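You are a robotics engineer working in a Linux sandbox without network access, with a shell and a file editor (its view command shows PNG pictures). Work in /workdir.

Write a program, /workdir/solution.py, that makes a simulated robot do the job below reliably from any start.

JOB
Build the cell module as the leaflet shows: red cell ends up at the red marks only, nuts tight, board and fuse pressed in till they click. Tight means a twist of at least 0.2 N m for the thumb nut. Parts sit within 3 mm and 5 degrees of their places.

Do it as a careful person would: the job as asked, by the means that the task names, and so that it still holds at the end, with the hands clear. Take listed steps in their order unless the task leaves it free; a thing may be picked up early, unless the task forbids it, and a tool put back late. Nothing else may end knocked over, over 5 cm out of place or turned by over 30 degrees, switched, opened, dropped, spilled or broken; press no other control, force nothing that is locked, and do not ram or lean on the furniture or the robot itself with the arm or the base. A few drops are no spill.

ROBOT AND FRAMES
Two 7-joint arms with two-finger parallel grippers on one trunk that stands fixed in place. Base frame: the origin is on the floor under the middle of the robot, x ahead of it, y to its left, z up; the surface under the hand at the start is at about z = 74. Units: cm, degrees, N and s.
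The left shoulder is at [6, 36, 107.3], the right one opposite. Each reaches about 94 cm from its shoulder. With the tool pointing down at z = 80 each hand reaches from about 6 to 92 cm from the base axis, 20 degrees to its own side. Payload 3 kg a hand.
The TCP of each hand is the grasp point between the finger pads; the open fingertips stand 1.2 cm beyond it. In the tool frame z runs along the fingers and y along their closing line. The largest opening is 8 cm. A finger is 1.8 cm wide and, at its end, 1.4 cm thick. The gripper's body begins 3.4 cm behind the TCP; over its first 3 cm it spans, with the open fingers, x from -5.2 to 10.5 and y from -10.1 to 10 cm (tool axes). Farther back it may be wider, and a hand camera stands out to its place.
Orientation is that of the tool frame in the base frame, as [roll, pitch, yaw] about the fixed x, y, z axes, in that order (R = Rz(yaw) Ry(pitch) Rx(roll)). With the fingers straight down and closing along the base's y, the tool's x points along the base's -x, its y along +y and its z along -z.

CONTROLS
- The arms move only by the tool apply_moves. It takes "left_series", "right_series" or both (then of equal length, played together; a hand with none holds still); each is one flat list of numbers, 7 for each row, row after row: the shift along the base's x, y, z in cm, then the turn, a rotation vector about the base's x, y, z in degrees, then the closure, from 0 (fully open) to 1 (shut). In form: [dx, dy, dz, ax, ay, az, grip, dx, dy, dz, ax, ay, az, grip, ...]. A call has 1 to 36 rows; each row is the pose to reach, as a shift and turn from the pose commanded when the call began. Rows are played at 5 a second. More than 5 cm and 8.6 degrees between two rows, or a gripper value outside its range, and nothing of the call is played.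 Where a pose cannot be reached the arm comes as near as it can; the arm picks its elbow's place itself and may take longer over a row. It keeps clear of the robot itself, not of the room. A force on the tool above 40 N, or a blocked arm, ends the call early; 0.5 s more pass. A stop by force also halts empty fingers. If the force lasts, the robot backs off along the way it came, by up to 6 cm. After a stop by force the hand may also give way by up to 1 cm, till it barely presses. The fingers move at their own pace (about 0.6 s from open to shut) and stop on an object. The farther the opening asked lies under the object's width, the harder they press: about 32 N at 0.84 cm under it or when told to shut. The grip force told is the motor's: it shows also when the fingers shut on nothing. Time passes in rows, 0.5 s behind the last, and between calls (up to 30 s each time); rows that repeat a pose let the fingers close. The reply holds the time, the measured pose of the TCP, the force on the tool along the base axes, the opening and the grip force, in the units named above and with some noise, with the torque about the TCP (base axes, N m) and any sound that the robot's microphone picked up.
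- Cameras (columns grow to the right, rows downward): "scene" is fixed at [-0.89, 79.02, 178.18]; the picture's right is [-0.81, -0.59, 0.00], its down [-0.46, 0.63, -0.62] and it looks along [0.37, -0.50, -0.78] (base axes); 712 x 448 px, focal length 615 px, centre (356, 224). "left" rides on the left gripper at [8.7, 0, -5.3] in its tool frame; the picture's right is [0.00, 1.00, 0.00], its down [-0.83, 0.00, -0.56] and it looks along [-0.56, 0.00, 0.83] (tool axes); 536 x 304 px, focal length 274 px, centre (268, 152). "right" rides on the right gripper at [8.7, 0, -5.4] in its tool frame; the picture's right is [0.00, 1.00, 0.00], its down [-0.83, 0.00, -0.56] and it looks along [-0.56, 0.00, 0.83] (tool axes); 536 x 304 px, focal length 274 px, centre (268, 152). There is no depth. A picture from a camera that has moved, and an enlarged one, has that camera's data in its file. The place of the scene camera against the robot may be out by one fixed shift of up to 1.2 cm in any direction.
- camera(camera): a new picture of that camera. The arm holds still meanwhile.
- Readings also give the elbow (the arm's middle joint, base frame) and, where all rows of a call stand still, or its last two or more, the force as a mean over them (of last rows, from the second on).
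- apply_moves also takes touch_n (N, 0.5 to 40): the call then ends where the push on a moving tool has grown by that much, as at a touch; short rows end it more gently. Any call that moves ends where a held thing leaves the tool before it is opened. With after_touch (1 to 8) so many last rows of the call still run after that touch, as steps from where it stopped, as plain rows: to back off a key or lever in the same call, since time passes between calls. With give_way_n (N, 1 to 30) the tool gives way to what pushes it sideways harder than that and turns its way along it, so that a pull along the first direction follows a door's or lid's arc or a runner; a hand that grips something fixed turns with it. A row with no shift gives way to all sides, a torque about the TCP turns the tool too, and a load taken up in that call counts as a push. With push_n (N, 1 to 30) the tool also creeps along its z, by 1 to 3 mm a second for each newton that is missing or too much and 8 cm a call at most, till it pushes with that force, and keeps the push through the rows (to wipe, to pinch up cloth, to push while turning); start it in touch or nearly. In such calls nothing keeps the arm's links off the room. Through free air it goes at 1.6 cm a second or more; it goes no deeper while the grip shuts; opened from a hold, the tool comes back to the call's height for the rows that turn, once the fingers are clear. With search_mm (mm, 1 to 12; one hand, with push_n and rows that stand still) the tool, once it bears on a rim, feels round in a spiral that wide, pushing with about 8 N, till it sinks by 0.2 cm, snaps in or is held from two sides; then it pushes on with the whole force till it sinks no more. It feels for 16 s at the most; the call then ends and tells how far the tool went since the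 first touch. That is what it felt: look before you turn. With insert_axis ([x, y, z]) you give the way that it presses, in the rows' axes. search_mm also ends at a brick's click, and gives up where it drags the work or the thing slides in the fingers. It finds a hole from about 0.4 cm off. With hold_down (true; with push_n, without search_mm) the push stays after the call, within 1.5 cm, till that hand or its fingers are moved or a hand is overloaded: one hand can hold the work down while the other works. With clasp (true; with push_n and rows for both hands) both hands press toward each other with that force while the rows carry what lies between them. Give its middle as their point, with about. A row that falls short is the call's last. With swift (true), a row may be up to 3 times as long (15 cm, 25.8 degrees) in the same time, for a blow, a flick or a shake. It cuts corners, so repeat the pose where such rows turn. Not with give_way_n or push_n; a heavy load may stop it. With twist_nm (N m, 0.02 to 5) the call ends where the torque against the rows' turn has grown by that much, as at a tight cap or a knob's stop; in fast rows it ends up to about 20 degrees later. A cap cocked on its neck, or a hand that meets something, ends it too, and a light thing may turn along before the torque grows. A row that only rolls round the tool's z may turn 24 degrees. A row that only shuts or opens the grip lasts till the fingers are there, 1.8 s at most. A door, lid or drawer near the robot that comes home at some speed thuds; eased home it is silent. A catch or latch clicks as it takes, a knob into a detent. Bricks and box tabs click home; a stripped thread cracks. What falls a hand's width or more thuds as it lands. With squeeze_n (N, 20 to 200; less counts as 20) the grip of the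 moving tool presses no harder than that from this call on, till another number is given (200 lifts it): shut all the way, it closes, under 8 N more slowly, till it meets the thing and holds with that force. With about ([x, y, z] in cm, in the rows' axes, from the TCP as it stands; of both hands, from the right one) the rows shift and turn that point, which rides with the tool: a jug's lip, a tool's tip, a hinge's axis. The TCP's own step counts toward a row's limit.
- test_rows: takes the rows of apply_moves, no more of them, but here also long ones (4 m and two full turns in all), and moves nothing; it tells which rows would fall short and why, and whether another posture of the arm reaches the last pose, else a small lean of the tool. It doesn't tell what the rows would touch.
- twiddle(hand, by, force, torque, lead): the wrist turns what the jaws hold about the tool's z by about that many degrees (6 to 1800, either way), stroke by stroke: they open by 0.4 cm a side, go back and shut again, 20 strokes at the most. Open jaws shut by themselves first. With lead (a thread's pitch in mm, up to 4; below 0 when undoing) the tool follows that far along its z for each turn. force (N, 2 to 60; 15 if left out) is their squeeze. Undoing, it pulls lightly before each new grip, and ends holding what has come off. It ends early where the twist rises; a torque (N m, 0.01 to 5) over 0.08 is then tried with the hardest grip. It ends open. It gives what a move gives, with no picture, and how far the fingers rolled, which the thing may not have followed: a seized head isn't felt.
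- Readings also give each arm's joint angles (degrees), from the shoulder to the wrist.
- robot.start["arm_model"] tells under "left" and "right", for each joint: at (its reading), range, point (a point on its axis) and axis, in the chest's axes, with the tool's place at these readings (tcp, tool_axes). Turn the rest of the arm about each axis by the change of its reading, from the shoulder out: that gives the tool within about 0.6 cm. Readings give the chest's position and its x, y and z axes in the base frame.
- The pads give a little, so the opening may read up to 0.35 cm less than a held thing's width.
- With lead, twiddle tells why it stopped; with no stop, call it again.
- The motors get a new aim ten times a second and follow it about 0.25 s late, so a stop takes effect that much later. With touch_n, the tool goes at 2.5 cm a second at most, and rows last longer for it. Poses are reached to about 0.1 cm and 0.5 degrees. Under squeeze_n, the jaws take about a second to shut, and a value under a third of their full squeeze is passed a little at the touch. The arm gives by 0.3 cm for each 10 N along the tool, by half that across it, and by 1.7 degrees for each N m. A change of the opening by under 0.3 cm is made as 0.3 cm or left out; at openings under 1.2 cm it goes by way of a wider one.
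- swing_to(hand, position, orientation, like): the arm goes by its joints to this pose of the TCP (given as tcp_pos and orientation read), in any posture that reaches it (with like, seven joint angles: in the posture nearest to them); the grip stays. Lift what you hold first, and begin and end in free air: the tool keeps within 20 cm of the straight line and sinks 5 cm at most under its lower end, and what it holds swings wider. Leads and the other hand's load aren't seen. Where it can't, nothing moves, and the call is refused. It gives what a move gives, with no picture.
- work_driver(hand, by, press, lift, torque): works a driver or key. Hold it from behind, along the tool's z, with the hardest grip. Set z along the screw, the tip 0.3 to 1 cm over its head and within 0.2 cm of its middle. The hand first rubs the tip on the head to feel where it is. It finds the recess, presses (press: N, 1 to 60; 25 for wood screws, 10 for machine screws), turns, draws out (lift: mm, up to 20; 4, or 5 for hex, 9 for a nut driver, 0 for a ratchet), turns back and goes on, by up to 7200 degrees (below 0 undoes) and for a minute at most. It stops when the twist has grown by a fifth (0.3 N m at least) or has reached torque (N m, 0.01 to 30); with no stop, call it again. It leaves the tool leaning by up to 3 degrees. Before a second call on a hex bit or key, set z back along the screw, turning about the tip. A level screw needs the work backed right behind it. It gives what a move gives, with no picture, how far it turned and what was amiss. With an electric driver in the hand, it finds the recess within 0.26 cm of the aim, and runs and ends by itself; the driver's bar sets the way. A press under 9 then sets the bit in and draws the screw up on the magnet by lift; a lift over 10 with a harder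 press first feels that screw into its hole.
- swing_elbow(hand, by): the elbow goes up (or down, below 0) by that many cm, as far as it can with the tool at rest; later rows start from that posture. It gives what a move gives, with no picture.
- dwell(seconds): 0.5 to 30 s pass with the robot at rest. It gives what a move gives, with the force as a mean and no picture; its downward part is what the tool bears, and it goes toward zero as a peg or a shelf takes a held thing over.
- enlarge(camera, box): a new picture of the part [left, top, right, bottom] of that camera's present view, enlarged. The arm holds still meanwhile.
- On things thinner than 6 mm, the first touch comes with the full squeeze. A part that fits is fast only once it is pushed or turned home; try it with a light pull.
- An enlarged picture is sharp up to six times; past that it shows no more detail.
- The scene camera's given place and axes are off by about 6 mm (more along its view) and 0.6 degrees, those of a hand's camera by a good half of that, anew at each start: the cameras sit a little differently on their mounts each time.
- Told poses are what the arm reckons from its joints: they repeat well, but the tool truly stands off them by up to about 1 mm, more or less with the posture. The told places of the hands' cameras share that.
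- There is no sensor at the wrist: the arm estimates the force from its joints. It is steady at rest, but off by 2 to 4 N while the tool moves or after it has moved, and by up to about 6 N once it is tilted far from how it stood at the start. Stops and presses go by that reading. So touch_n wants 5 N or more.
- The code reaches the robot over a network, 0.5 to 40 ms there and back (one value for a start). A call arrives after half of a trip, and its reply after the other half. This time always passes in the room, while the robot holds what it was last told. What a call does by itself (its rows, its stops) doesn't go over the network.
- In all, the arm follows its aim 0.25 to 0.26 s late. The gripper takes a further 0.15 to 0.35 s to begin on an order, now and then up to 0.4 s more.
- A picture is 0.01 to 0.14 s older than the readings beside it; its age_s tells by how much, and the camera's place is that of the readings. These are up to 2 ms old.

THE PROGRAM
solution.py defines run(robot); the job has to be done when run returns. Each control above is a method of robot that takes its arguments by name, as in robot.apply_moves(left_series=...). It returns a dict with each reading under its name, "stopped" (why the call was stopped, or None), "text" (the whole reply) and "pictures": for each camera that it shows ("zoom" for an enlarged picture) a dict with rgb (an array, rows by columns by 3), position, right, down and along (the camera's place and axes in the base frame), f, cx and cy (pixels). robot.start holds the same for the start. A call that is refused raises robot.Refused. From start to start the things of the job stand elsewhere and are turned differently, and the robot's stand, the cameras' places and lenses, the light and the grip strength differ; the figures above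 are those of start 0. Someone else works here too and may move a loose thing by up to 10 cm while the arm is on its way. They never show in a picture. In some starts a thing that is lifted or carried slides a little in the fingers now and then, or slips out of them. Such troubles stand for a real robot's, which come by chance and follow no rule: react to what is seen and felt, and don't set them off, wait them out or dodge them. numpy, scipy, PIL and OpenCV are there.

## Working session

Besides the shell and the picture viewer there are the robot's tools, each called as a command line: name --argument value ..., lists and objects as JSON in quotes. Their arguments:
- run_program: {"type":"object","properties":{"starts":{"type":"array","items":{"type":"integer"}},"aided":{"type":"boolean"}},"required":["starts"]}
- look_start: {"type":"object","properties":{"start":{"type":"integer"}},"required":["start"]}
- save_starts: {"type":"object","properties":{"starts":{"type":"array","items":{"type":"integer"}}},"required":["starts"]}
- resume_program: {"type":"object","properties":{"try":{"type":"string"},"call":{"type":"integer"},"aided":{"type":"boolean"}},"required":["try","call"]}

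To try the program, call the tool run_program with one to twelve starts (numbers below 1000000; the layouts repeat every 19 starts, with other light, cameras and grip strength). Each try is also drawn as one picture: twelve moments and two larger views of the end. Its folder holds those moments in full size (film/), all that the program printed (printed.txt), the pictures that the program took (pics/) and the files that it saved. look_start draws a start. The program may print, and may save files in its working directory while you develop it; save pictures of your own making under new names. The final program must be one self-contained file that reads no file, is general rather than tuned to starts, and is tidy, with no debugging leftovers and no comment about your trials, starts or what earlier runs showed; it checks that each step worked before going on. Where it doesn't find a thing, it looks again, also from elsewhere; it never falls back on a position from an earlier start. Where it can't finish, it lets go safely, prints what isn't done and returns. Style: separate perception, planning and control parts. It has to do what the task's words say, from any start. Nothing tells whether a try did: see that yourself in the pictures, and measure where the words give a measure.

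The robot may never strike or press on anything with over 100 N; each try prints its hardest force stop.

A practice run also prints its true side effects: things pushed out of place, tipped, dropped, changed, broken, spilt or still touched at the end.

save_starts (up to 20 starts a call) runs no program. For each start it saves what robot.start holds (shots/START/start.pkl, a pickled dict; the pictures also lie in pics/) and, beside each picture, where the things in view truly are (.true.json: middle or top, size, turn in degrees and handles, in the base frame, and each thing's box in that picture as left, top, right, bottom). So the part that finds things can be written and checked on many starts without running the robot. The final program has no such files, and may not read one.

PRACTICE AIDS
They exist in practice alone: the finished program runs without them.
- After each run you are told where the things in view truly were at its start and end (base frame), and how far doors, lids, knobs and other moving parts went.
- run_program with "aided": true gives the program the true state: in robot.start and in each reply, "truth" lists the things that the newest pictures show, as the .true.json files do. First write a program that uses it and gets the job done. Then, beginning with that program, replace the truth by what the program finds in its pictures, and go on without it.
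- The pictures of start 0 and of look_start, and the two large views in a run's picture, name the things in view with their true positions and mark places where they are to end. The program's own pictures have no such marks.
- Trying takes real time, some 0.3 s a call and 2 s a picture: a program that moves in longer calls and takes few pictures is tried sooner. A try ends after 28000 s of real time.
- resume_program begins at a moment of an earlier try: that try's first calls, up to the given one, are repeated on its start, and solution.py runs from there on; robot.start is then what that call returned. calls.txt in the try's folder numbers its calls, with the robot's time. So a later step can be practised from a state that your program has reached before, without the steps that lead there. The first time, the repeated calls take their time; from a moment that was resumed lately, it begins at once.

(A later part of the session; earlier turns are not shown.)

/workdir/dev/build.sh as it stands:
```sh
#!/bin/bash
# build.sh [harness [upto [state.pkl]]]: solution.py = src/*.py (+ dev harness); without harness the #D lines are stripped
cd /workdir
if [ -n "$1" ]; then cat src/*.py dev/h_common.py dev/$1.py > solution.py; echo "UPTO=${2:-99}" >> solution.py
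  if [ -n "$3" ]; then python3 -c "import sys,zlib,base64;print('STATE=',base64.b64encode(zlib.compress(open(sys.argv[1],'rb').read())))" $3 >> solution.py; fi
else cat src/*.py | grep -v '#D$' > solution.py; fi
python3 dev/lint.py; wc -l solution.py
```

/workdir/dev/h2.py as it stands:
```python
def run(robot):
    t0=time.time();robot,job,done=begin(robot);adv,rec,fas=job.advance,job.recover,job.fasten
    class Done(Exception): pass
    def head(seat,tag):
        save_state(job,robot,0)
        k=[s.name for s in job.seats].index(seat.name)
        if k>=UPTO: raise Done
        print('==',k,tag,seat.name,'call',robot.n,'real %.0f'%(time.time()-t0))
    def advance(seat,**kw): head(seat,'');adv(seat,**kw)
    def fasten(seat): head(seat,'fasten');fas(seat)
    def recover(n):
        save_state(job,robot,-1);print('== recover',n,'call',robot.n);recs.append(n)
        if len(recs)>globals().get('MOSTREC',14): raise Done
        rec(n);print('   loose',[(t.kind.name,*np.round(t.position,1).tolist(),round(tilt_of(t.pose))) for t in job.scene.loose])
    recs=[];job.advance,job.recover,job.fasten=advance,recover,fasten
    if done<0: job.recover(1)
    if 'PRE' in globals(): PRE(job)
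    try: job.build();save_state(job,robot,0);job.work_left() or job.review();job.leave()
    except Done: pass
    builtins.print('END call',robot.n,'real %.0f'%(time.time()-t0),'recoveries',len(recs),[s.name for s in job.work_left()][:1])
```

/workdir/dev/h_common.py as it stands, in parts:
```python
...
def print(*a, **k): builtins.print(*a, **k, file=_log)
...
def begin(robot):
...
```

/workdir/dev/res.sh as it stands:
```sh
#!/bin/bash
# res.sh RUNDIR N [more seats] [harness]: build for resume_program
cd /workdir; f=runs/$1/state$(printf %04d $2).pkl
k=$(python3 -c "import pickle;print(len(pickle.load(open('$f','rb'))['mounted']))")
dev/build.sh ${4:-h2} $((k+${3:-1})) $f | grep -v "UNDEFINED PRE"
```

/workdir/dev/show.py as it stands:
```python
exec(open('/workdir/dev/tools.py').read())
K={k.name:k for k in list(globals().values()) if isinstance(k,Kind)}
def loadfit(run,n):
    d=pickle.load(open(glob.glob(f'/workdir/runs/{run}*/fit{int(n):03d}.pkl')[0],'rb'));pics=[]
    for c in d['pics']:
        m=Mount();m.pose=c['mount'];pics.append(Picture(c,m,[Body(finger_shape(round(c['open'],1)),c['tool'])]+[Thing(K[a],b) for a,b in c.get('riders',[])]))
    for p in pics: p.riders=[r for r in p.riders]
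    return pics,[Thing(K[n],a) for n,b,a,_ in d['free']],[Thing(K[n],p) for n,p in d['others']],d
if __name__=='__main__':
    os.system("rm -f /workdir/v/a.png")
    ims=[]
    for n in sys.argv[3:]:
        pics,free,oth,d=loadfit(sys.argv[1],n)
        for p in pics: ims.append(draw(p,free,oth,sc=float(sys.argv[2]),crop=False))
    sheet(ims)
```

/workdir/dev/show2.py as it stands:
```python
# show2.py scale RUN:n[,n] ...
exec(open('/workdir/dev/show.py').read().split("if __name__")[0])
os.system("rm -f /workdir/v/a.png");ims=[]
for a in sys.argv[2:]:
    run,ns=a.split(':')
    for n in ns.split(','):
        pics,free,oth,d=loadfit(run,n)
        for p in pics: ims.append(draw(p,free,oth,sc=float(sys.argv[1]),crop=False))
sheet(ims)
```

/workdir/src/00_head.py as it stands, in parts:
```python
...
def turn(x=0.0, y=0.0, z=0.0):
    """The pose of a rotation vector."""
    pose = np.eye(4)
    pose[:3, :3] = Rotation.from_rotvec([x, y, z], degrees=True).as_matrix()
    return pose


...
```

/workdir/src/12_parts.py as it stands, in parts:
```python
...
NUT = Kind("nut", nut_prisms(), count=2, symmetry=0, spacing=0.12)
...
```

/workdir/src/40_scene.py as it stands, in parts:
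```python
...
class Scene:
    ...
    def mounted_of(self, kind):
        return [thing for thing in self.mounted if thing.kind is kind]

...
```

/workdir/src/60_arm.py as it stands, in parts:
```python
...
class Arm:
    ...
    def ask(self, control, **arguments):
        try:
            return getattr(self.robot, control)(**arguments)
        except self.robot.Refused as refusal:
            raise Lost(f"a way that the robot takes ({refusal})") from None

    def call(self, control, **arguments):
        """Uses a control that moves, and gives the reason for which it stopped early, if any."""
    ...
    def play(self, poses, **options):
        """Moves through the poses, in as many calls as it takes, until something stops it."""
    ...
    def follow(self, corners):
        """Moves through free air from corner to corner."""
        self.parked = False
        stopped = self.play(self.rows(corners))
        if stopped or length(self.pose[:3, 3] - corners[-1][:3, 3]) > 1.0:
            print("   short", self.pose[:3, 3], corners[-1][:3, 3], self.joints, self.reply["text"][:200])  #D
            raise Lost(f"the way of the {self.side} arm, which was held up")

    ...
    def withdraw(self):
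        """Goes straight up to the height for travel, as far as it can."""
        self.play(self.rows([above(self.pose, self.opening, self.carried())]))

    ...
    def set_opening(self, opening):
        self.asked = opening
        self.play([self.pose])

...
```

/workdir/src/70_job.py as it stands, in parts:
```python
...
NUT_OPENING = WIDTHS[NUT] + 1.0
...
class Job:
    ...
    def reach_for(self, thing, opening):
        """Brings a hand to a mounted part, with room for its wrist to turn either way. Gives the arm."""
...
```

```bash
cd /workdir; cut -c1-200 runs/063_start50/log.txt | head -50; sed -n '/== 15/,/== 16/p' runs/062_start49/log.txt | cut -c1-200;  sed -n '/== 16/,/== 17/p' runs/062_start51/log.txt | cut -c1-200; sed -n '/== 15/,/== 16/p' runs/062_start53/log.txt | cut -c1-200
```

```text
== recover 1 call 583
   shares [0.93 0.94 0.86 0.76 0.82 0.98 0.92 0.84]
   loose [('clamp bar', 59.3, -58.1, 74.0, 0), ('long strip', 45.3, -42.6, 74.0, 0), ('short strip', 46.4, -24.8, 74.0, 0), ('cell', 72.1, -13.4, 75.0, 90), ('board', 59.7, -31.5, 74.1, 0), ('fuse', 8
== 12  cell 1 of the short row call 605 real 23
  strange 0.0  [1]  look cell 3 share 0.77 [-0.13 -0.09  0.04] [ 71.94 -13.52  75.04] 89 [0.33]
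== 12  cell 1 of the short row call 615 real 243
  shoved 8.0 [71.5  -4.07 78.02] [ 69.93 -18.99  78.02] [ 69.92 -18.65  77.99]
Looking again for the cell, which had to be pushed free.
== recover 1 call 623
   shares [0.93 0.93 0.84 0.84 0.85 0.98 0.94 0.87]
   loose [('clamp bar', 59.3, -58.1, 74.0, 1), ('long strip', 45.3, -42.6, 74.0, 0), ('short strip', 46.4, -24.8, 74.0, 0), ('cell', 72.0, -26.0, 75.0, 90), ('board', 59.7, -31.5, 74.1, 0), ('fuse', 8
== 12  cell 1 of the short row call 645 real 455
  strange 0.0  [2]  look cell 3 share 0.87 [-0.12 -0.05  0.11] [ 71.92 -26.04  75.11] 91 [0.54]
  gripped right 7.1 [0. 0. 0.] 2 [  7.   90.  -11.   -2.2  -5.    0.    0.    2. ] [ 0.01 -0.01  0.  ]
  [3]  hold 0.45 [0.02 0.01 0.11] [-0.05  0.02  0.03]
  [4]  [5]  [6]  [7]  [8]  [9]  [10]  [11]  hold 0.45 [ 0.14  0.05 -0.05] [ 1.69  7.8  -0.96]
  strange 0.0   call 668 apply_moves STOP stopped in row 10 (right hand): touch | sound None
  put down True 0.2061845781512801
== 12  cell 1 of the short row call 670 real 493
  strange 0.0  [12]  look cell 3 share 0.76 [0.17 0.02 0.06] [ 57.17 -41.98  75.11] 90 [0.64]
  gripped right 2.04 [0.  0.  2.4] 2 [ 2.1  0.  48.   0.   0.   0.   0.   0. ] [ 0.    0.04 -0.  ]
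  [13]  hold 1.00 [-0.03  0.    0.07] [-0.04 -0.69  0.04]
  strange 0.0  put down False 0.00022249326605106035
== 12  cell 1 of the short row call 696 real 512
  strange 0.0  [14]  look cell 1 share 0.81 [-0.01 -0.   -0.01] [ 66.99 -38.    77.48] 0 [0.38]
  gripped right 2.06 [0.  0.  3.4] None [ 2.1 60.   0.   0.   0.   0.   0.   0. ] [-0.02 -0.02 -0.02]
  [15]  place base 1 1.00 [ 0.02 -0.1  -0.   -0.   -0.   -0.1 ]
  [16]  hold 0.98 [-0.02 -0.01  0.04] [ 0.24 -0.22  0.  ]
  [17]  place base 1 1.00 [ 0.05 -0.   -0.   -0.   -0.    0.03]
  seat False -0.10 [-0.2, -0.9, -1.2] [0.05 0.01]
  [18]  inspect 1 0.99 cell [ 0.07  0.05 -0.05 -0.14  0.4   0.03]
== 13  blue strip call 719 real 523
  strange 0.0  [19]  look short strip 1 share 0.61 [-0.09 -0.02  0.01] [ 46.28 -24.8   73.99] 0 [0.68]
  gripped right 2.68 [0.  0.  1.9] 0 [2.8 0.  0.  0.  0.  0.  0.  0. ] [0.03 0.04 0.  ]
  [20]  place base 2 1.00 [-0.03  0.01 -0.    0.    0.   -0.02]
  [21]  hold 0.96 [-0.02 -0.    0.03] [-0.05 -0.98 -0.12]
  seat False -0.01 [-0.2, 0.2, 3.8] [ 0.04 -0.  ]
  [22]  inspect 2 0.95 short strip [-0.01  0.02 -0.03 -0.84 -0.25 -0.08]
== 15  clamp bar call 741 real 777
  strange 0.0  [126]  look clamp bar 1 share 0.97 [ 0.03  0.02 -0.05] [ 57.01 -37.56  73.99] 0 [0.75 0.75 0.78]
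   call 752 apply_moves STOP stopped in row 6 (right hand): touch | sound None
Looking again for the room round the clamp bar.
== recover 1 call 752
   shares [0.95 0.89 0.96 0.89 0.92]
  [127]  inspect 2 0.81 short strip [-0.01  0.   -0.02  1.21 -0.06  0.04]
  [128]  inspect 2 0.88 long strip [-0.01  0.04 -0.05  1.06 -0.13 -0.25]
   loose [('clamp bar', 57.0, -37.6, 74.0, 1), ('board', 63.0, -35.1, 74.0, 0), ('fuse', 64.7, -51.5, 74.5, 88), ('nut', 49.0, -3.2, 74.0, 0), ('nut', 44.4, 1.6, 74.0, 0)]
== 15  clamp bar call 789 real 813
  strange 0.0  [129]  look clamp bar 1 share 0.98 [0.   0.08 0.  ] [ 57.01 -37.54  73.99] 1 [0.61 0.61 0.73]
   call 797 apply_moves STOP stopped in row 6 (right hand): touch | sound None
Looking again for the room round the clamp bar.
== recover 2 call 797
   shares [0.81 0.9  0.92 0.93 0.88]
  [130]  inspect 2 0.79 short strip [-0.   -0.   -0.04  1.46  0.12  0.12]
  [131]  inspect 2 0.88 long strip [-0.01  0.02 -0.02  1.31 -0.09 -0.23]
   loose [('clamp bar', 57.0, -37.6, 74.1, 0), ('board', 63.1, -35.1, 74.0, 0), ('fuse', 64.7, -51.4, 74.5, 89), ('nut', 44.3, 1.6, 74.0, 0), ('nut', 49.0, -3.2, 74.0, 0)]
== 15  clamp bar call 834 real 849
  strange 0.0  [132]  look clamp bar 1 share 0.98 [ 0.02  0.06 -0.07] [ 56.99 -37.55  73.99] 0 [0.71 0.71 0.79]
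  gripped right 4.76 [2.  0.  1.3] 0 [  4.8 180.    0.    0.    0.    0.    0.    0.5] [ 0.01  0.   -0.03]
  [133]  place base 2 0.83 [-0.03  0.02 -0.01 -0.   -0.    0.05]
  [134]  hold 0.79 [-0.06  0.01 -0.03] [ 0.11 -0.82 -0.07]
   call 857 apply_moves STOP stopped in row 15 (right hand): touch | sound None
  seat True 0.04 [-1.4, -1.1, 2.3] [-0.    0.04]
  [135]  inspect 2 0.84 clamp bar [-0.04  0.02 -0.05  0.4   0.12  0.33]
== 16  first nut call 865 real 865
== 16  first nut call 499 real 459
  strange 0.0  [113]  look nut 1 share 0.85 [-0.13  0.13  0.01] [49.51  8.04 73.98] 0 [0.89]
  gripped left 2.5 [0.  0.  1.4] None [   2.5 -120.     0.     0.     0.     0.     0.     0. ] [-0.03  0.08  0.02]
  [114]  place clamp bar 2 0.86 [ 0.07 -0.01  0.04  0.    0.   -0.06]
  [115]  hold 0.86 [0.01 0.   0.01] [ 0.   -1.27 -0.01]
   call 527 apply_moves STOP stopped in row 3 (left hand): touch | sound None
  seat True 1.14 [0.7, 0.7, -0.3] [-0.05 -0.02]
   call 528 apply_moves STOP stopped in row 8 (left hand): it sank and bears again, or is held from two sides; the commanded pose is now the measured one | sound None
   push 10.0 False [43.03 -4.07 85.45] [-1.0, 0.2, 1.4] 
  felt 0.54 [-1.0, 0.2, 1.4] [-0.26  0.  ]
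   screw 1980 720.0 6 [42.9  -4.07 85.3 ] -71.0
   screw 1260.0 720.0 6 [42.9  -4.02 85.11] -70.3
   screw 540.0 540.0 5 [42.85 -4.03 84.96] -71.2
  [116]  inspect 2 0.41 nut [ 0.29  0.2   0.15 -0.36 -0.03  0.23]
Looking again for the nut, which is not in its seat.
== recover 1 call 542
   shares [0.86 0.87 0.71 0.74]
  [117]  inspect 2 0.79 nut [ 0.01  0.05  0.02 -0.11 -0.06  0.02]
   loose [('board', 62.6, -18.4, 74.0, 0), ('fuse', 73.2, -33.7, 74.6, 92), ('nut', 53.9, 8.8, 74.0, 0)]
== 17  second nut call 572 real 612
== 16 fasten first nut call 615 real 716
  [122]  place clamp bar 2 0.83 [-0.01  0.    0.01  0.    0.   -0.01]
   call 629 apply_moves STOP stopped in row 5 (left hand): the torque grew by the amount asked; the commanded pose is now the measured one | sound None
   wring 80 {'twist_nm': 0.18000000000000002} 21.8 2.46 True [2.2, -0.8, 0.3] -0.009999999999990905
   wring 80 {'twist_nm': 0.18000000000000002} 21.9 2.5 False [1.9, -1.6, 0.4] 0.0
   call 637 apply_moves STOP stopped in row 20 (left hand): the torque grew by the amount asked; the commanded pose is now the measured one | sound None
   wring 80 {'twist_nm': 0.18000000000000002} 22.2 2.5 True [0.9, -0.1, 0.8] 0.030000000000001137
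   wring 40 {'twist_nm': 0.32000000000000006} 21.7 2.48 False [-0.1, -1.5, 1.2] 0.01999999999999602
   call 645 apply_moves STOP stopped in row 3 (left hand): the torque grew by the amount asked; the commanded pose is now the measured one | sound None
   wring 40 {'twist_nm': 0.32000000000000006} 22.1 2.48 True [-1.2, -1.5, -0.2] -0.009999999999990905
   wring 80 {'push_n': 15.0} 21.9 2.5 False [-4.4, 3.5, 13.0] -0.28000000000000114
  [123]  place clamp bar 2 0.81 [-0.    0.02  0.01 -0.01  0.01  0.37]
   call 667 apply_moves STOP stopped in row 12 (left hand): the torque grew by the amount asked; the commanded pose is now the measured one | sound None
   wring 80 {'twist_nm': 0.18000000000000002} 22.2 2.47 True [-0.5, -1.4, 0.4] 0.010000000000005116
   call 671 apply_moves STOP stopped in row 3 (left hand): the torque grew by the amount asked; the commanded pose is now the measured one | sound None
   wring 80 {'twist_nm': 0.18000000000000002} 22.0 2.48 True [0.4, -1.0, -0.1] -0.01999999999999602
   wring 40 {'twist_nm': 0.32000000000000006} 22.4 2.5 False [2.4, 0.0, 0.4] -0.01999999999999602
   wring 40 {'twist_nm': 0.32000000000000006} 21.4 2.47 False [-1.3, -3.6, 1.4] 0.010000000000005116
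   wring 80 {'push_n': 15.0} 22.4 2.47 False [-4.8, 1.9, 14.7] 0.060000000000002274
  [124]  place clamp bar 2 0.86 [ 0.02  0.08  0.01 -0.   -0.   -0.54]
   call 701 apply_moves STOP stopped in row 2 (left hand): the torque grew by the amount asked; the commanded pose is now the measured one | sound None
   wring 80 {'twist_nm': 0.18000000000000002} 22.1 2.5 True [1.7, -1.2, 0.9] -0.010000000000005116
   call 705 apply_moves STOP stopped in row 2 (left hand): the torque grew by the amount asked; the commanded pose is now the measured one | sound None
   wring 80 {'twist_nm': 0.18000000000000002} 22.1 2.5 True [0.5, -0.8, 0.0] -0.020000000000010232
   wring 40 {'twist_nm': 0.32000000000000006} 21.7 2.5 False [-0.1, -0.8, -0.1] 0.030000000000001137
   wring 40 {'twist_nm': 0.32000000000000006} 21.6 2.5 False [2.3, -1.1, 0.4] 0.009999999999990905
   wring 80 {'push_n': 15.0} 22.3 2.5 False [-2.7, -6.3, 12.7] -0.21000000000000796
== 18  board call 722 real 828
  strange 0.0  [125]  look board 1 share 0.48 [ 0.07  0.03 -0.03] [ 62.7  -18.37  73.98] 0 [-0.13 -0.14  0.56]
  gripped right 3.53 [2.4 0.  0.6] 1 [  3.4  90.   -0.  -33.6  -0.   -0.    0.    3.9] [0.02 0.02 0.03]
  [126]  hold 0.00 [-0.  0. -0.] [-0. -0.  0.]
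  [127]  [128]  [129]  [130]  [131]  [132]  [133]  [134]  hold 0.74 [-0.76 -0.   -0.26] [-0.03 -0.2   0.02]
  strange 0.0  put down False 0.09545720482375941
== 18  board call 745 real 852
  strange 0.0  [135]  look board 1 share 0.72 [-0.32  0.09  0.01] [ 55.68 -16.91  74.01] 0 [-0.08 -0.03  0.66]
  gripped right 3.35 [0.  0.  1.3] 0 [3.4 0.  0.  0.  0.  0.  0.  0. ] [-0.01  0.06 -0.01]
  [136]  place clamp bar 2 0.87 [ 0.08  0.04 -0.06 -0.01 -0.01  0.14]
  [137]  hold 0.82 [-0.03 -0.01  0.09] [-0.12 -0.54  0.11]
   call 771 apply_moves STOP stopped in row 4 (right hand): touch | sound None
  seat True 0.24 [-1.1, -1.1, -0.1] [-0.01 -0.  ]
   call 772 apply_moves STOP  | sound snap
   push 18.0 True [51.   -3.54 85.04] [-5.1, -4.8, 14.0] 
== 19  fuse call 777 real 873
  strange 0.0  [138]  look fuse 3 share 0.91 [ 0.01  0.04 -0.17] [ 73.18 -33.63  74.43] 91 [0.3]
  gripped right 2.83 [0.  0.  1.8] 2 [ 2.9  0.  50.   0.   0.   0.   0.   0. ] [-0.05 -0.04 -0.05]
  [139]  place clamp bar 2 0.73 [-0.09 -0.01 -0.03 -0.01  0.01  0.23]
  [140]  hold 0.98 [ 0.03 -0.01  0.07] [-0.08 -0.12  0.08]
   call 808 apply_moves STOP stopped in row 6 (right hand): touch | sound None
  seat True 0.53 [-2.8, -2.6, 2.0] [0.03 0.03]
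   call 809 apply_moves STOP  | sound snap
   push 18.0 True [59.8  -3.19 86.41] [-3.9, -3.8, 16.8] 
  [141]  inspect 2 0.72 nut [ 0.02 -0.06 -0.05  0.02  0.01  0.25]
  [142]  inspect 2 0.67 nut [ 0.09 -0.14 -0.15  0.58  0.26  0.16]
  [143]  inspect 2 0.61 board [-0.04 -0.    0.01  0.22 -0.45  0.35]
  [144]  inspect 2 0.72 fuse [ 0.05 -0.01 -0.18  1.02 -0.47  0.25]
== 15  clamp bar call 507 real 482
  strange 0.0  [116]  look clamp bar 1 share 0.93 [-0.08 -0.12  0.02] [ 52.49 -34.23  74.  ] 0 [0.61 0.61 0.74]
  gripped right 0.0 [0.  0.  1.3] 0 [  4.8 180.    0.    0.    0.    0.    0.    0. ] [-0.05 -0.04  0.04]
Looking again for the clamp bar.
== recover 1 call 518
   shares [0.94 0.88 0.88 0.76 0.78]
  [117]  inspect 2 0.88 short strip [ 0.01 -0.02 -0.   -0.09 -0.01 -0.11]
  [118]  inspect 2 0.73 long strip [ 0.02  0.02  0.07  0.26  0.14 -0.51]
   loose [('clamp bar', 45.5, -31.4, 74.0, 0), ('board', 59.6, -30.6, 74.0, 0), ('fuse', 69.5, -35.3, 74.6, 96), ('nut', 42.5, -1.6, 74.0, 0), ('nut', 43.1, 4.4, 74.0, 0)]
== 15  clamp bar call 555 real 551
  strange 0.0  [119]  look clamp bar 1 share 0.96 [-0.09 -0.11  0.04] [ 45.37 -31.53  74.  ] 0 [0.62 0.62 0.75]
  gripped right 4.75 [0.  0.  1.3] 0 [  4.8 180.    0.    0.    0.    0.    0.    0. ] [-0.01  0.04 -0.02]
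  [120]  place base 2 0.83 [ 0.02  0.04 -0.01 -0.    0.    0.05]
  [121]  hold 0.78 [-0.01  0.    0.01] [-0.16 -0.77  0.18]
   call 578 apply_moves STOP stopped in row 15 (right hand): touch | sound None
  seat True 0.10 [1.1, 1.2, 1.8] [ 0.01 -0.01]
  [122]  inspect 2 0.82 clamp bar [-0.04  0.04  0.    0.93  0.33  0.14]
== 16  first nut call 586 real 569
```

```bash
cd /workdir; ls runs/062_start52/*.pkl | grep state | tail -12 | tr '\n' ' '; dev/res.sh 062_start52 444 1
```

```text
runs/062_start52/state0476.pkl runs/062_start52/state0477.pkl runs/062_start52/state0510.pkl runs/062_start52/state0511.pkl runs/062_start52/state0542.pkl runs/062_start52/state0543.pkl runs/062_start52/state0574.pkl runs/062_start52/state0575.pkl runs/062_start52/state0608.pkl runs/062_start52/state0609.pkl runs/062_start52/state0640.pkl runs/062_start52/state0641.pkl 2593 solution.py
```

resume_program --try "062_start52" --call 444 --aided true

```text
start 52: the program ran to its end; ended at 690 s after 53 calls; force stops 0; side effects: none; picture: runs/064_start52/film.png
truly, at the start (base frame, cm): battery base middle [46.4, -4.3, 79.4], turned -86.0 degrees; battery cell middle [49.9, 34.9, 77.5], turned 118.0 degrees; battery cell middle [37.5, 20.0, 77.9], turned 137.0 degrees; battery cell middle [52.5, 20.0, 77.9], turned -176.0 degrees; battery cell middle [42.5, 24.0, 77.9], turned -129.0 degrees; battery cell middle [36.6, 39.7, 77.5], turned -169.0 degrees; battery cell middle [47.5, 16.0, 77.9], turned -35.0 degrees; battery cell middle [34.3, 9.2, 77.5], turned 30.0 degrees; battery cell middle [61.9, 30.5, 77.5], turned -41.0 degrees; battery cell middle [37.5, 16.0, 77.9], turned 106.0 degrees; battery cell middle [60.9, 25.3, 77.5], turned -74.0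 degrees; battery cell middle [42.5, 20.0, 77.9], turned -160.0 degrees; battery cell middle [37.5, 24.0, 77.9], turned -113.0 degrees; battery cell middle [47.5, 28.0, 77.9], turned -66.0 degrees; long contact strip middle [32.4, -33.7, 74.7], turned -94.0 degrees; short contact strip middle [41.3, -30.1, 74.7], turned -93.0 degrees
truly, at the end (base frame, cm): battery base middle [46.4, -4.3, 79.4], turned -86.0 degrees; battery cell middle [48.5, -6.6, 78.2], turned 78.0 degrees; battery cell middle [48.0, 0.8, 78.2], turned 127.0 degrees; battery cell middle [44.9, -11.9, 78.2], turned 143.0 degrees; battery cell middle [44.0, 0.4, 78.2], turned -155.0 degrees; battery cell middle [47.7, 3.2, 78.2], turned 151.0 degrees; battery cell middle [44.4, -4.5, 78.2], turned -60.0 degrees; battery cell middle [43.8, 2.9, 78.2], turned 35.0 degrees; battery cell middle [44.3, -2.0, 78.2], turned -81.0 degrees; battery cell middle [48.3, -4.2, 78.2], turned 95.0 degrees; battery cell middle [44.6, -6.9, 78.2], turned -114.0 degrees; battery cell middle [44.8, -9.5, 78.2], turned 175.0 degrees; battery cell middle [48.1, -1.6, 78.2], turned -139.0 degrees; battery cell middle [48.7, -9.1, 78.2], turned -107.0 degrees; long contact strip middle [44.4, -4.5, 81.8], turned -86.0 degrees; short contact strip middle [48.2, -2.9, 81.8], turned -85.0 degrees
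END call 497 real 32 recoveries 0 ['clamp bar']
```

```bash
cd /workdir; grep -h -o "calibrated.*" runs/062_start*/log.txt | cut -c1-200; sed -n '745,753p' runs/062_start49/calls.txt | cut -c1-400; python3 dev/show2.py 0.9 062_start51:114,116 062_start49:126
```

```text
calibrated right 3 0.93 [0.93 0.93 0.94] [-0.15 -0.18 -0.37  0.28 -0.13  0.08] [ 50.65 -13.81  74.  ] [83.19  0.  ]
calibrated left 3 0.93 [0.93 0.95 0.88] [-0.25 -0.45  0.23  0.09  0.1  -0.19] [ 50.65 -13.86  74.  ] [83.26  0.  ]
calibrated right 3 0.96 [0.94 0.94 0.94] [-0.33  0.05  0.73 -0.32  0.16 -0.17] [56.48  0.82 74.  ] [-88.35   0.  ]
calibrated left 3 0.94 [0.95 0.94 0.95] [-0.07  0.    0.56 -0.17  0.01 -0.  ] [56.47  0.75 74.  ] [-88.37   0.  ]
calibrated right 3 0.95 [0.95 0.94 0.9 ] [ 0.18  0.27 -0.06 -0.26 -0.07 -0.05] [59.07 -5.4  74.  ] [-91.75   0.  ]
calibrated left 3 0.93 [0.84 0.95 0.96] [ 0.25 -0.21 -0.83  0.16 -0.46 -0.17] [59.   -5.38 74.  ] [-91.84   0.  ]
calibrated right 3 0.91 [0.95 0.93 0.92] [ 0.21 -0.41 -0.01  0.08  0.2   0.29] [ 64.81 -13.57  74.  ] [-94.56   0.  ]
calibrated left 3 0.95 [0.85 0.93 0.93] [-0.05  0.17  0.19 -0.29  0.16 -0.13] [ 64.87 -13.55  74.  ] [-94.42   0.  ]
calibrated right 3 0.94 [0.94 0.95 0.95] [-0.03  0.15  0.63 -0.09  0.05  0.45] [53.35 -3.65 74.  ] [2.39 0.  ]
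calibrated left 3 0.90 [0.9  0.96 0.96] [ 0.05 -0.24 -0.34 -0.58 -0.2  -0.35] [53.33 -3.67 74.  ] [2.3 0. ]
calibrated right 3 0.92 [0.93 0.91 0.9 ] [-0.03  0.35 -0.54  0.07 -0.44  0.14] [46.36 -4.33 74.  ] [-85.48   0.  ]
calibrated left 3 0.95 [0.94 0.93 0.95] [ 0.1  -0.08 -0.24  0.17  0.35 -0.16] [46.36 -4.26 74.  ] [-85.62   0.  ]
calibrated right 3 0.90 [0.96 0.96 0.84] [-0.04  0.09 -0.04 -0.32  0.04 -0.07] [51.97 -6.93 74.  ] [-93.11   0.  ]
calibrated left 3 0.93 [0.94 0.94 0.96] [-0.3   0.05  0.32 -0.17 -0.14 -0.28] [52.   -6.92 74.  ] [-93.02   0.  ]
calibrated right 3 0.93 [0.95 0.93 0.89] [ 0.13 -0.03  0.41  0.12 -0.13  0.13] [ 66.36 -16.79  74.  ] [-87.22   0.  ]
calibrated left 3 0.95 [0.83 0.94 0.92] [-0.02 -0.19 -0.28 -0.69 -0.24 -0.24] [ 66.32 -16.79  74.  ] [-87.14   0.  ]
745 1119.8 s test_rows
746 1123.3 s apply_moves
747 1123.3 s camera
748 1123.3 s enlarge
749 1123.9 s test_rows
750 1125.8 s apply_moves
751 1130.2 s apply_moves
752 1131.8 s apply_moves
753 1132.6 s apply_moves
```

View /workdir/v/a.png

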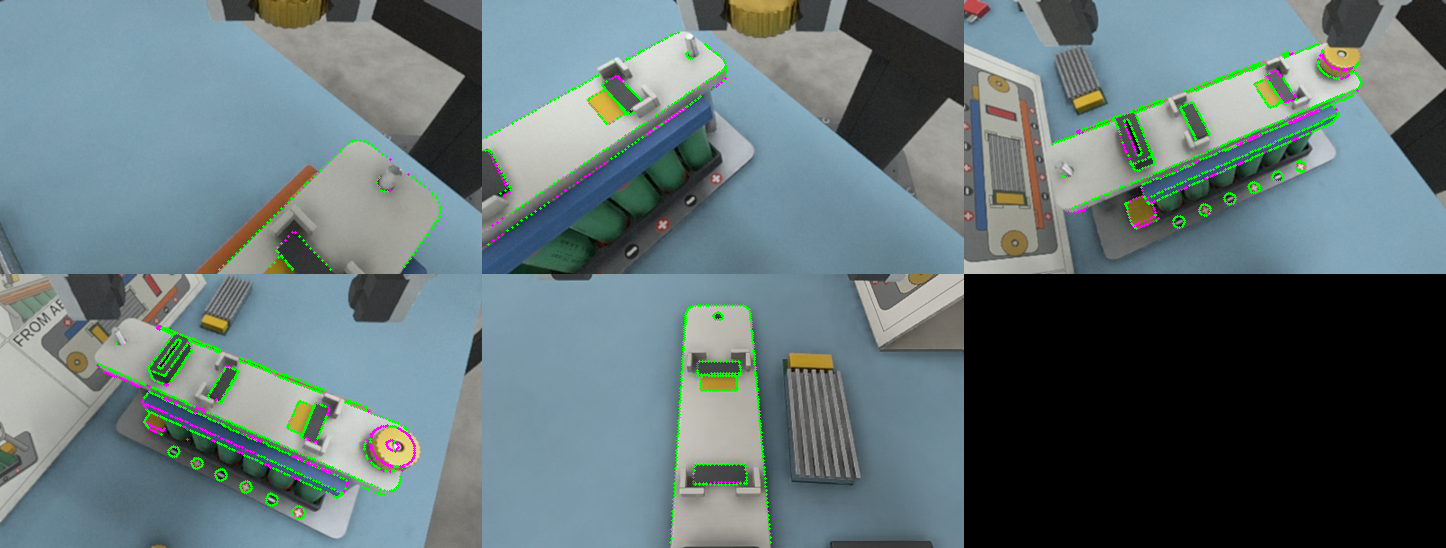

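```bash
cd /workdir; cat dev/h_common.py | head -70; cat dev/fault.sh; ls dev
```

```text
# ---- dev harness
import pickle, time, traceback, base64, zlib
np.set_printoptions(precision=2, suppress=True, linewidth=200)
import builtins
_log = open('log.txt', 'a', buffering=1) if __name__ != 'solution_check' else None
def print(*a, **k): builtins.print(*a, **k, file=_log)
_jl = open('joints.txt', 'a', buffering=1) if __name__ != 'solution_check' else None
_fit, _count = fit, [0]
_nm = lambda b: getattr(getattr(b, 'kind', None), 'name', None)
_K = {k.name: k for k in list(globals().values()) if isinstance(k, Kind)}
def _pic(p):
    return dict(rgb=p.rgb, f=p.focal, cx=p.centre[0], cy=p.centre[1], position=p.told[:3, 3], right=p.told[:3, 0], down=p.told[:3, 1], along=p.told[:3, 2], mount=p.mount.pose, tool=p.riders[0].pose, open=-2 * p.riders[0].shape.low[1] - 5.4, riders=[(_nm(b), b.pose) for b in p.riders[1:]])
def fit(pictures, spreads, others=(), reach=0.6, rounds=6, **k):
    before = {t: t.pose for t in spreads}
    share = _fit(pictures, spreads, others, reach, rounds, **k)
    if 0 < len(pictures) <= 3 and rounds > 6 or k:
        _count[0] += 1
        bodies = [t for t in spreads if isinstance(t, Body)]
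        print('  [%d]' % _count[0], end='')
        pickle.dump(dict(pics=[_pic(p) for p in pictures],
                         free=[(_nm(b).replace('module', 'base'), before[b], b.pose, spreads[b]) for b in bodies], others=[(_nm(b), b.pose) for b in others if b not in bodies and _nm(b)], reach=reach), open('fit%03d.pkl' % _count[0], 'wb'))
    return share
class Counted:
    def __init__(self, robot, state=None):
        self._r, self.n, self.Refused = robot, 0, robot.Refused
        self.start = dict(robot.start)
        if state:
            self.start.update(state['start']); self.n = state['n']
    def __getattr__(self, name):
        def f(**k):
            self.n += 1
            r = getattr(self._r, name)(**k)
            self.last = r
            for sd in ('left', 'right'):
                if sd + '_elbow' in r and (k.get('hand') == sd or sd + '_series' in k) and name != 'test_rows': _jl.write('%d %s %s %s %s %s %s\n' % (self.n, name, sd, r[sd + '_joint angles'], r[sd + '_elbow'], r[sd + '_tcp_pos'], r[sd + '_orientation']))
            if name == 'test_rows' and 'fall short' in r['text']: print('   call', self.n, 'test:', r['text'][:260])
            if r.get('stopped') or r.get('heard'): print('   call', self.n, name, 'STOP', (r.get('stopped') or '').replace('the force on the tool changed by as much as was asked; the commanded pose now lies on the row\'s line, as far along as the tool got', 'touch'), '| sound', r.get('heard'))
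            return r
        return f
def save_state(job, robot, done):
    S = job.scene; T = lambda t: t and (t.kind.name, t.pose)
    p0 = robot.start['pictures']
    st = dict(measured=1, n=robot.n, done=done, low=S.low, high=S.high, fixed=[T(t) for t in (S.leaflet, S.base, S.tray, S.stand)], loose=[T(t) for t in S.loose], mounted=[T(t) for t in S.mounted], seats=[t.seat.name for t in S.mounted], fast=[t.fast for t in S.mounted], order=[t.name for t in job.seats],
              arms=[dict(mount=a.mount.pose, parked=a.parked, asked=a.asked, load=T(a.load), hold=a.hold, grip=a.grip and tuple(a.grip)) for a in job.arms],
              start=dict(arm_model=robot.start['arm_model'], pictures={k: dict(f=p0[k]['f'], position=[0,0,0], right=[1,0,0], down=[0,1,0], along=[0,0,1], rgb=np.zeros(p0[k]['rgb'].shape[:2] + (0,))) for k in ('left', 'right')}))
    pickle.dump(st, open('state%04d.pkl' % robot.n, 'wb'))
def begin(robot):
    st = pickle.loads(zlib.decompress(base64.b64decode(STATE))) if 'STATE' in globals() else None
    robot = Counted(robot, st); job = Job(robot); S = job.scene
    if not st:
        return robot, job, 0
    T = lambda t: t and Thing(_K[t[0]], t[1])
    S.set_table(st['low'], st['high']); S.leaflet, S.base, S.tray, S.stand = map(T, st['fixed']); S.loose = list(map(T, st['loose']))
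    N = {t.name: t for t in assembly_order(S.base, job.arms[0].reach.shoulder)}; job.seats = [N[n] for n in st['order']]
    for t, n in zip(st['mounted'], st['seats']):
        x = T(t); S.mount(x, N[n]); x.fast = st.get('fast', [False] * 30)[st['seats'].index(n)]
        if st.get('measured'): x.pose = t[1]; S.mounted[x] = inverse(S.base.pose) @ t[1]
    for a, d in zip(job.arms, st['arms']):
        a.read(robot.start)
        a.mount.pose, a.parked, a.asked, a.load, a.hold, a.grip = d['mount'], d['parked'], d['asked'], T(d['load']), d['hold'], d['grip'] and Grip(*d['grip'])
    return robot, job, st['done']
#!/bin/bash
# fault.sh RUNDIR N more "('nut','lean',90,10)"
cd /workdir; cat dev/h4.py dev/h2.py > dev/h5.py; dev/res.sh $1 $2 $3 h5 | grep -v "UNDEFINED FAULT"; echo "FAULT=$4" >> solution.py
build.sh
ed.py
fault.sh
h1.py
h2.py
h3.py
h4.py
h5.py
h_common.py
holds.sh
jl.py
lib0.py
lint.py
log.sh
m1r.pkl
m2.py
m3.py
m_base.py
meas.py
mont.py
refit.py
res.sh
s1.py
s2.py
scenes.pkl
show.py
show2.py
stats.py
sum.sh
t_ba.py
t_base.py
t_cell.py
t_col.py
t_fing.py
t_held.py
t_plan.py
t_ref.py
t_scenes.py
t_shove.py
t_stuck.py
t_survey.py
t_x.py
tools.py
```

```bash
cd /workdir; cat > dev/h6.py <<'EOF'
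def run(robot):
    robot,job,done=begin(robot)
    def truth(arm):
        r=arm.ask('camera',camera='scene')
        return [(np.round(t.get('middle'),2).tolist(),t.get('turn',t.get('turned'))) for t in r['truth'] if 'nut' in str(t.get('name'))] or r['truth'][-3:]
    def moment(arm):
        v=[]
        for _ in range(4):
            arm.call('dwell',seconds=1.0);v.append(arm.reply[arm.side+'_moment'][2])
        return np.array(v)
    for nut in job.scene.mounted_of(NUT):
        arm=job.reach_for(nut,NUT_OPENING);mid=arm.pose
        builtins.print('nut',truth(arm))
        for sense in (1,1,-1):
            arm.follow([mid@turn(z=-sense*15)]);arm.set_opening(0.0);a=moment(arm)
            p=arm.pose;arm.play([p@turn(z=sense*r) for r in np.arange(2,31,2)]);b=moment(arm);f=arm.squeeze
            arm.set_opening(NUT_OPENING);c=moment(arm)
            builtins.print(sense,f,a,b,c,truth(arm))
        arm.withdraw()
EOF
dev/res.sh 062_start51 722 1 h6
```

```text
2592 solution.py
```

resume_program --try "062_start51" --call 722 --aided true

```text
start 51: the program ran to its end; ended at 1481 s after 126 calls; force stops 0; side effects: none; picture: runs/065_start51/film.png
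truly, at the start (base frame, cm): battery base middle [53.3, -3.6, 79.4], turned 2.0 degrees; battery cell middle [49.2, 42.7, 77.5], turned -23.0 degrees; battery cell middle [46.1, 21.9, 77.9], turned 137.0 degrees; battery cell middle [61.1, 21.9, 77.9], turned -176.0 degrees; battery cell middle [51.1, 25.9, 77.9], turned -129.0 degrees; battery cell middle [40.8, 39.8, 77.5], turned 31.0 degrees; battery cell middle [56.1, 17.9, 77.9], turned -35.0 degrees; battery cell middle [51.1, 17.9, 77.9], turned 12.0 degrees; battery cell middle [60.9, 42.0, 77.5], turned -121.0 degrees; battery cell middle [46.1, 17.9, 77.9], turned 106.0 degrees; battery cell middle [67.2, 28.7, 77.5], turned -24.0 degrees; battery cell middle [51.1, 21.9, 77.9], turned -160.0 degrees; battery cell middle [46.1, 25.9, 77.9], turned -113.0 degrees; battery cell middle [56.1, 29.9, 77.9], turned -66.0 degrees; long contact strip middle [40.9, -29.5, 74.7], turned 79.0 degrees; short contact strip middle [48.2, -24.2, 74.7], turned -89.0 degrees
truly, at the end (base frame, cm): battery base middle [53.1, -3.6, 79.4], turned 2.0 degrees; battery cell middle [45.7, -5.8, 78.2], turned -97.0 degrees; battery cell middle [52.9, -1.7, 78.2], turned 93.0 degrees; battery cell middle [60.5, -5.2, 78.2], turned 171.0 degrees; battery cell middle [48.2, -5.7, 78.2], turned -172.0 degrees; battery cell middle [45.6, -2.0, 78.2], turned -28.0 degrees; battery cell middle [58.1, -5.3, 78.2], turned -48.0 degrees; battery cell middle [50.5, -1.7, 78.2], turned -2.0 degrees; battery cell middle [55.4, -1.6, 78.2], turned -149.0 degrees; battery cell middle [48.1, -1.8, 78.2], turned 108.0 degrees; battery cell middle [55.5, -5.4, 78.2], turned -37.0 degrees; battery cell middle [53.1, -5.5, 78.2], turned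 151.0 degrees; battery cell middle [58.0, -1.4, 78.2], turned -95.0 degrees; long contact strip middle [53.1, -5.4, 81.9], turned 2.0 degrees; short contact strip middle [51.7, -1.7, 81.8], turned 2.0 degrees; clamp bar middle [53.0, -3.5, 83.6], turned 2.0 degrees
, 82.5]}, {'name': 'clamp bar', 'centre': [53.0, -3.5, 83.6], 'size': [22.7, 4.8, 2.1], 'yaw': 2.0, 'tilt': 1, 'foot_top_z': [82.5, 84.7]}]
-1 22.4 [0.03 0.05 0.03 0.05] [0.13 0.15 0.15 0.12] [0.18 0.18 0.17 0.17] [{'name': 'long contact strip', 'centre': [53.0, -5.4, 81.9], 'size': [17.6, 2.7, 1.4], 'yaw': 2.0, 'tilt': 1, 'foot_top_z': [81.1, 82.6]}, {'name': 'short contact strip', 'centre': [51.7, -1.7, 81.8], 'size': [15.1, 2.7, 1.4], 'yaw': 2.0, 'tilt': 0, 'foot_top_z': [81.1, 82.5]}, {'name': 'clamp bar', 'centre': [53.0, -3.5, 83.6], 'size': [22.7, 4.8, 2.1], 'yaw': 2.0, 'tilt': 1, 'foot_top_z': [82.5, 84.7]}]
nut [{'name': 'long contact strip', 'centre': [53.0, -5.4, 81.9], 'size': [17.6, 2.7, 1.4], 'yaw': 2.0, 'tilt': 1, 'foot_top_z': [81.1, 82.6]}, {'name': 'short contact strip', 'centre': [51.7, -1.7, 81.8], 'size': [15.1, 2.7, 1.4], 'yaw': 2.0, 'tilt': 0, 'foot_top_z': [81.1, 82.5]}, {'name': 'clamp bar', 'centre': [53.0, -3.5, 83.6], 'size': [22.7, 4.8, 2.1], 'yaw': 2.0, 'tilt': 1, 'foot_top_z': [82.5, 84.7]}]
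1 21.9 [0.11 0.21 0.24 0.19] [0.   0.01 0.1  0.01] [0.06 0.04 0.05 0.05] [{'name': 'long contact strip', 'centre': [53.1, -5.4, 81.9], 'size': [17.6, 2.7, 1.4], 'yaw': 2.0, 'tilt': 1, 'foot_top_z': [81.1, 82.6]}, {'name': 'short contact strip', 'centre': [51.7, -1.7, 81.8], 'size': [15.1, 2.7, 1.4], 'yaw': 2.0, 'tilt': 0, 'foot_top_z': [81.1, 82.5]}, {'name': 'clamp bar', 'centre': [53.0, -3.5, 83.6], 'size': [22.7, 4.8, 2.1], 'yaw': 2.0, 'tilt': 1, 'foot_top_z': [82.5, 84.7]}]
1 21.7 [0.23 0.21 0.24 0.19] [-0.01 -0.03  0.11  0.07] [0.11 0.1  0.11 0.1 ] [{'name': 'long contact strip', 'centre': [53.1, -5.4, 81.9], 'size': [17.6, 2.7, 1.4], 'yaw': 2.0, 'tilt': 1, 'foot_top_z': [81.1, 82.6]}, {'name': 'short contact strip', 'centre': [51.7, -1.7, 81.8], 'size': [15.1, 2.7, 1.4], 'yaw': 2.0, 'tilt': 0, 'foot_top_z': [81.1, 82.5]}, {'name': 'clamp bar', 'centre': [53.0, -3.5, 83.6], 'size': [22.7, 4.8, 2.1], 'yaw': 2.0, 'tilt': 1, 'foot_top_z': [82.5, 84.7]}]
-1 22.4 [ 0.13  0.01 -0.04  0.11] [ 0.08 -0.09 -0.04 -0.04] [0.09 0.09 0.08 0.1 ] [{'name': 'long contact strip', 'centre': [53.1, -5.4, 81.9], 'size': [17.6, 2.7, 1.4], 'yaw': 2.0, 'tilt': 1, 'foot_top_z': [81.1, 82.6]}, {'name': 'short contact strip', 'centre': [51.7, -1.7, 81.8], 'size': [15.1, 2.7, 1.4], 'yaw': 2.0, 'tilt': 0, 'foot_top_z': [81.1, 82.5]}, {'name': 'clamp bar', 'centre': [53.0, -3.5, 83.6], 'size': [22.7, 4.8, 2.1], 'yaw': 2.0, 'tilt': 1, 'foot_top_z': [82.5, 84.7]}]
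```

```bash
cd /workdir; sed 's/\[{.*//' runs/065_start51/printed.txt | head; grep -l "twist_nm" runs/*/solution.py 2>/dev/null | head -3; ls runs | tail -80 | tr '\n' ' '; cat dev/h3.py | head -40
```

```text
nut 
1 22.0 [0.22 0.21 0.22 0.21] [0.27 0.29 0.28 0.29] [0.16 0.17 0.15 0.16] 
1 21.5 [0.3  0.31 0.33 0.34] [0.17 0.2  0.12 0.18] [0.12 0.14 0.14 0.13] 
-1 22.4 [0.03 0.05 0.03 0.05] [0.13 0.15 0.15 0.12] [0.18 0.18 0.17 0.17] 
nut 
1 21.9 [0.11 0.21 0.24 0.19] [0.   0.01 0.1  0.01] [0.06 0.04 0.05 0.05] 
1 21.7 [0.23 0.21 0.24 0.19] [-0.01 -0.03  0.11  0.07] [0.11 0.1  0.11 0.1 ] 
-1 22.4 [ 0.13  0.01 -0.04  0.11] [ 0.08 -0.09 -0.04 -0.04] [0.09 0.09 0.08 0.1 ] 
runs/026_start9/solution.py
runs/027_start9/solution.py
runs/040_start7/solution.py
033_start13 033_start2 033_start3 033_start5 033_start9 034_start3 035_start2 036_start0 036_start10 036_start11 036_start12 036_start15 036_start17 036_start18 036_start3 036_start4 036_start6 036_start7 036_start8 037_start12 038_start12 039_start7 040_start7 041_start7 042_start7 043_start7 044_start7 045_start7 046_start7 047_start19 047_start20 047_start21 047_start22 047_start24 047_start25 047_start28 047_start31 047_start32 047_start33 047_start35 047_start36 048_start21 048_start31 048_start33 048_start35 048_start37 048_start38 048_start39 048_start40 049_start1 050_start21 051_start11 052_start11 053_start37 054_start37 055_start37 056_start37 057_start37 058_start37 059_start37 060_start37 061_start41 061_start42 061_start43 061_start44 061_start45 061_start46 061_start47 061_start48 062_start41 062_start48 062_start49 062_start50 062_start51 062_start52 062_start53 062_start54 063_start50 064_start52 065_start51 def run(robot):
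    robot,job,done=begin(robot);print=builtins.print
    for a in job.arms: a.park()
    for a in job.arms:
        s=np.sign(a.reach.shoulder[1])
        for x,z,th in ((45,101,90),(55,101,90),(38,101,90),(45,101,45)):
            out=''
            for spin in range(-180,180,30):
                p=shift(x,0,z)@turn(x=-s*th)@turn(z=spin)@DOWN
                st=a.reach.strain(p);ok=a.can_follow([p@shift(z=-12),p])
                out+=' %d:%s%.1f/%.0f'%(spin,'+' if ok else '-',st,a.reach.roll(p))
            print(a.side,x,z,th,out)
```

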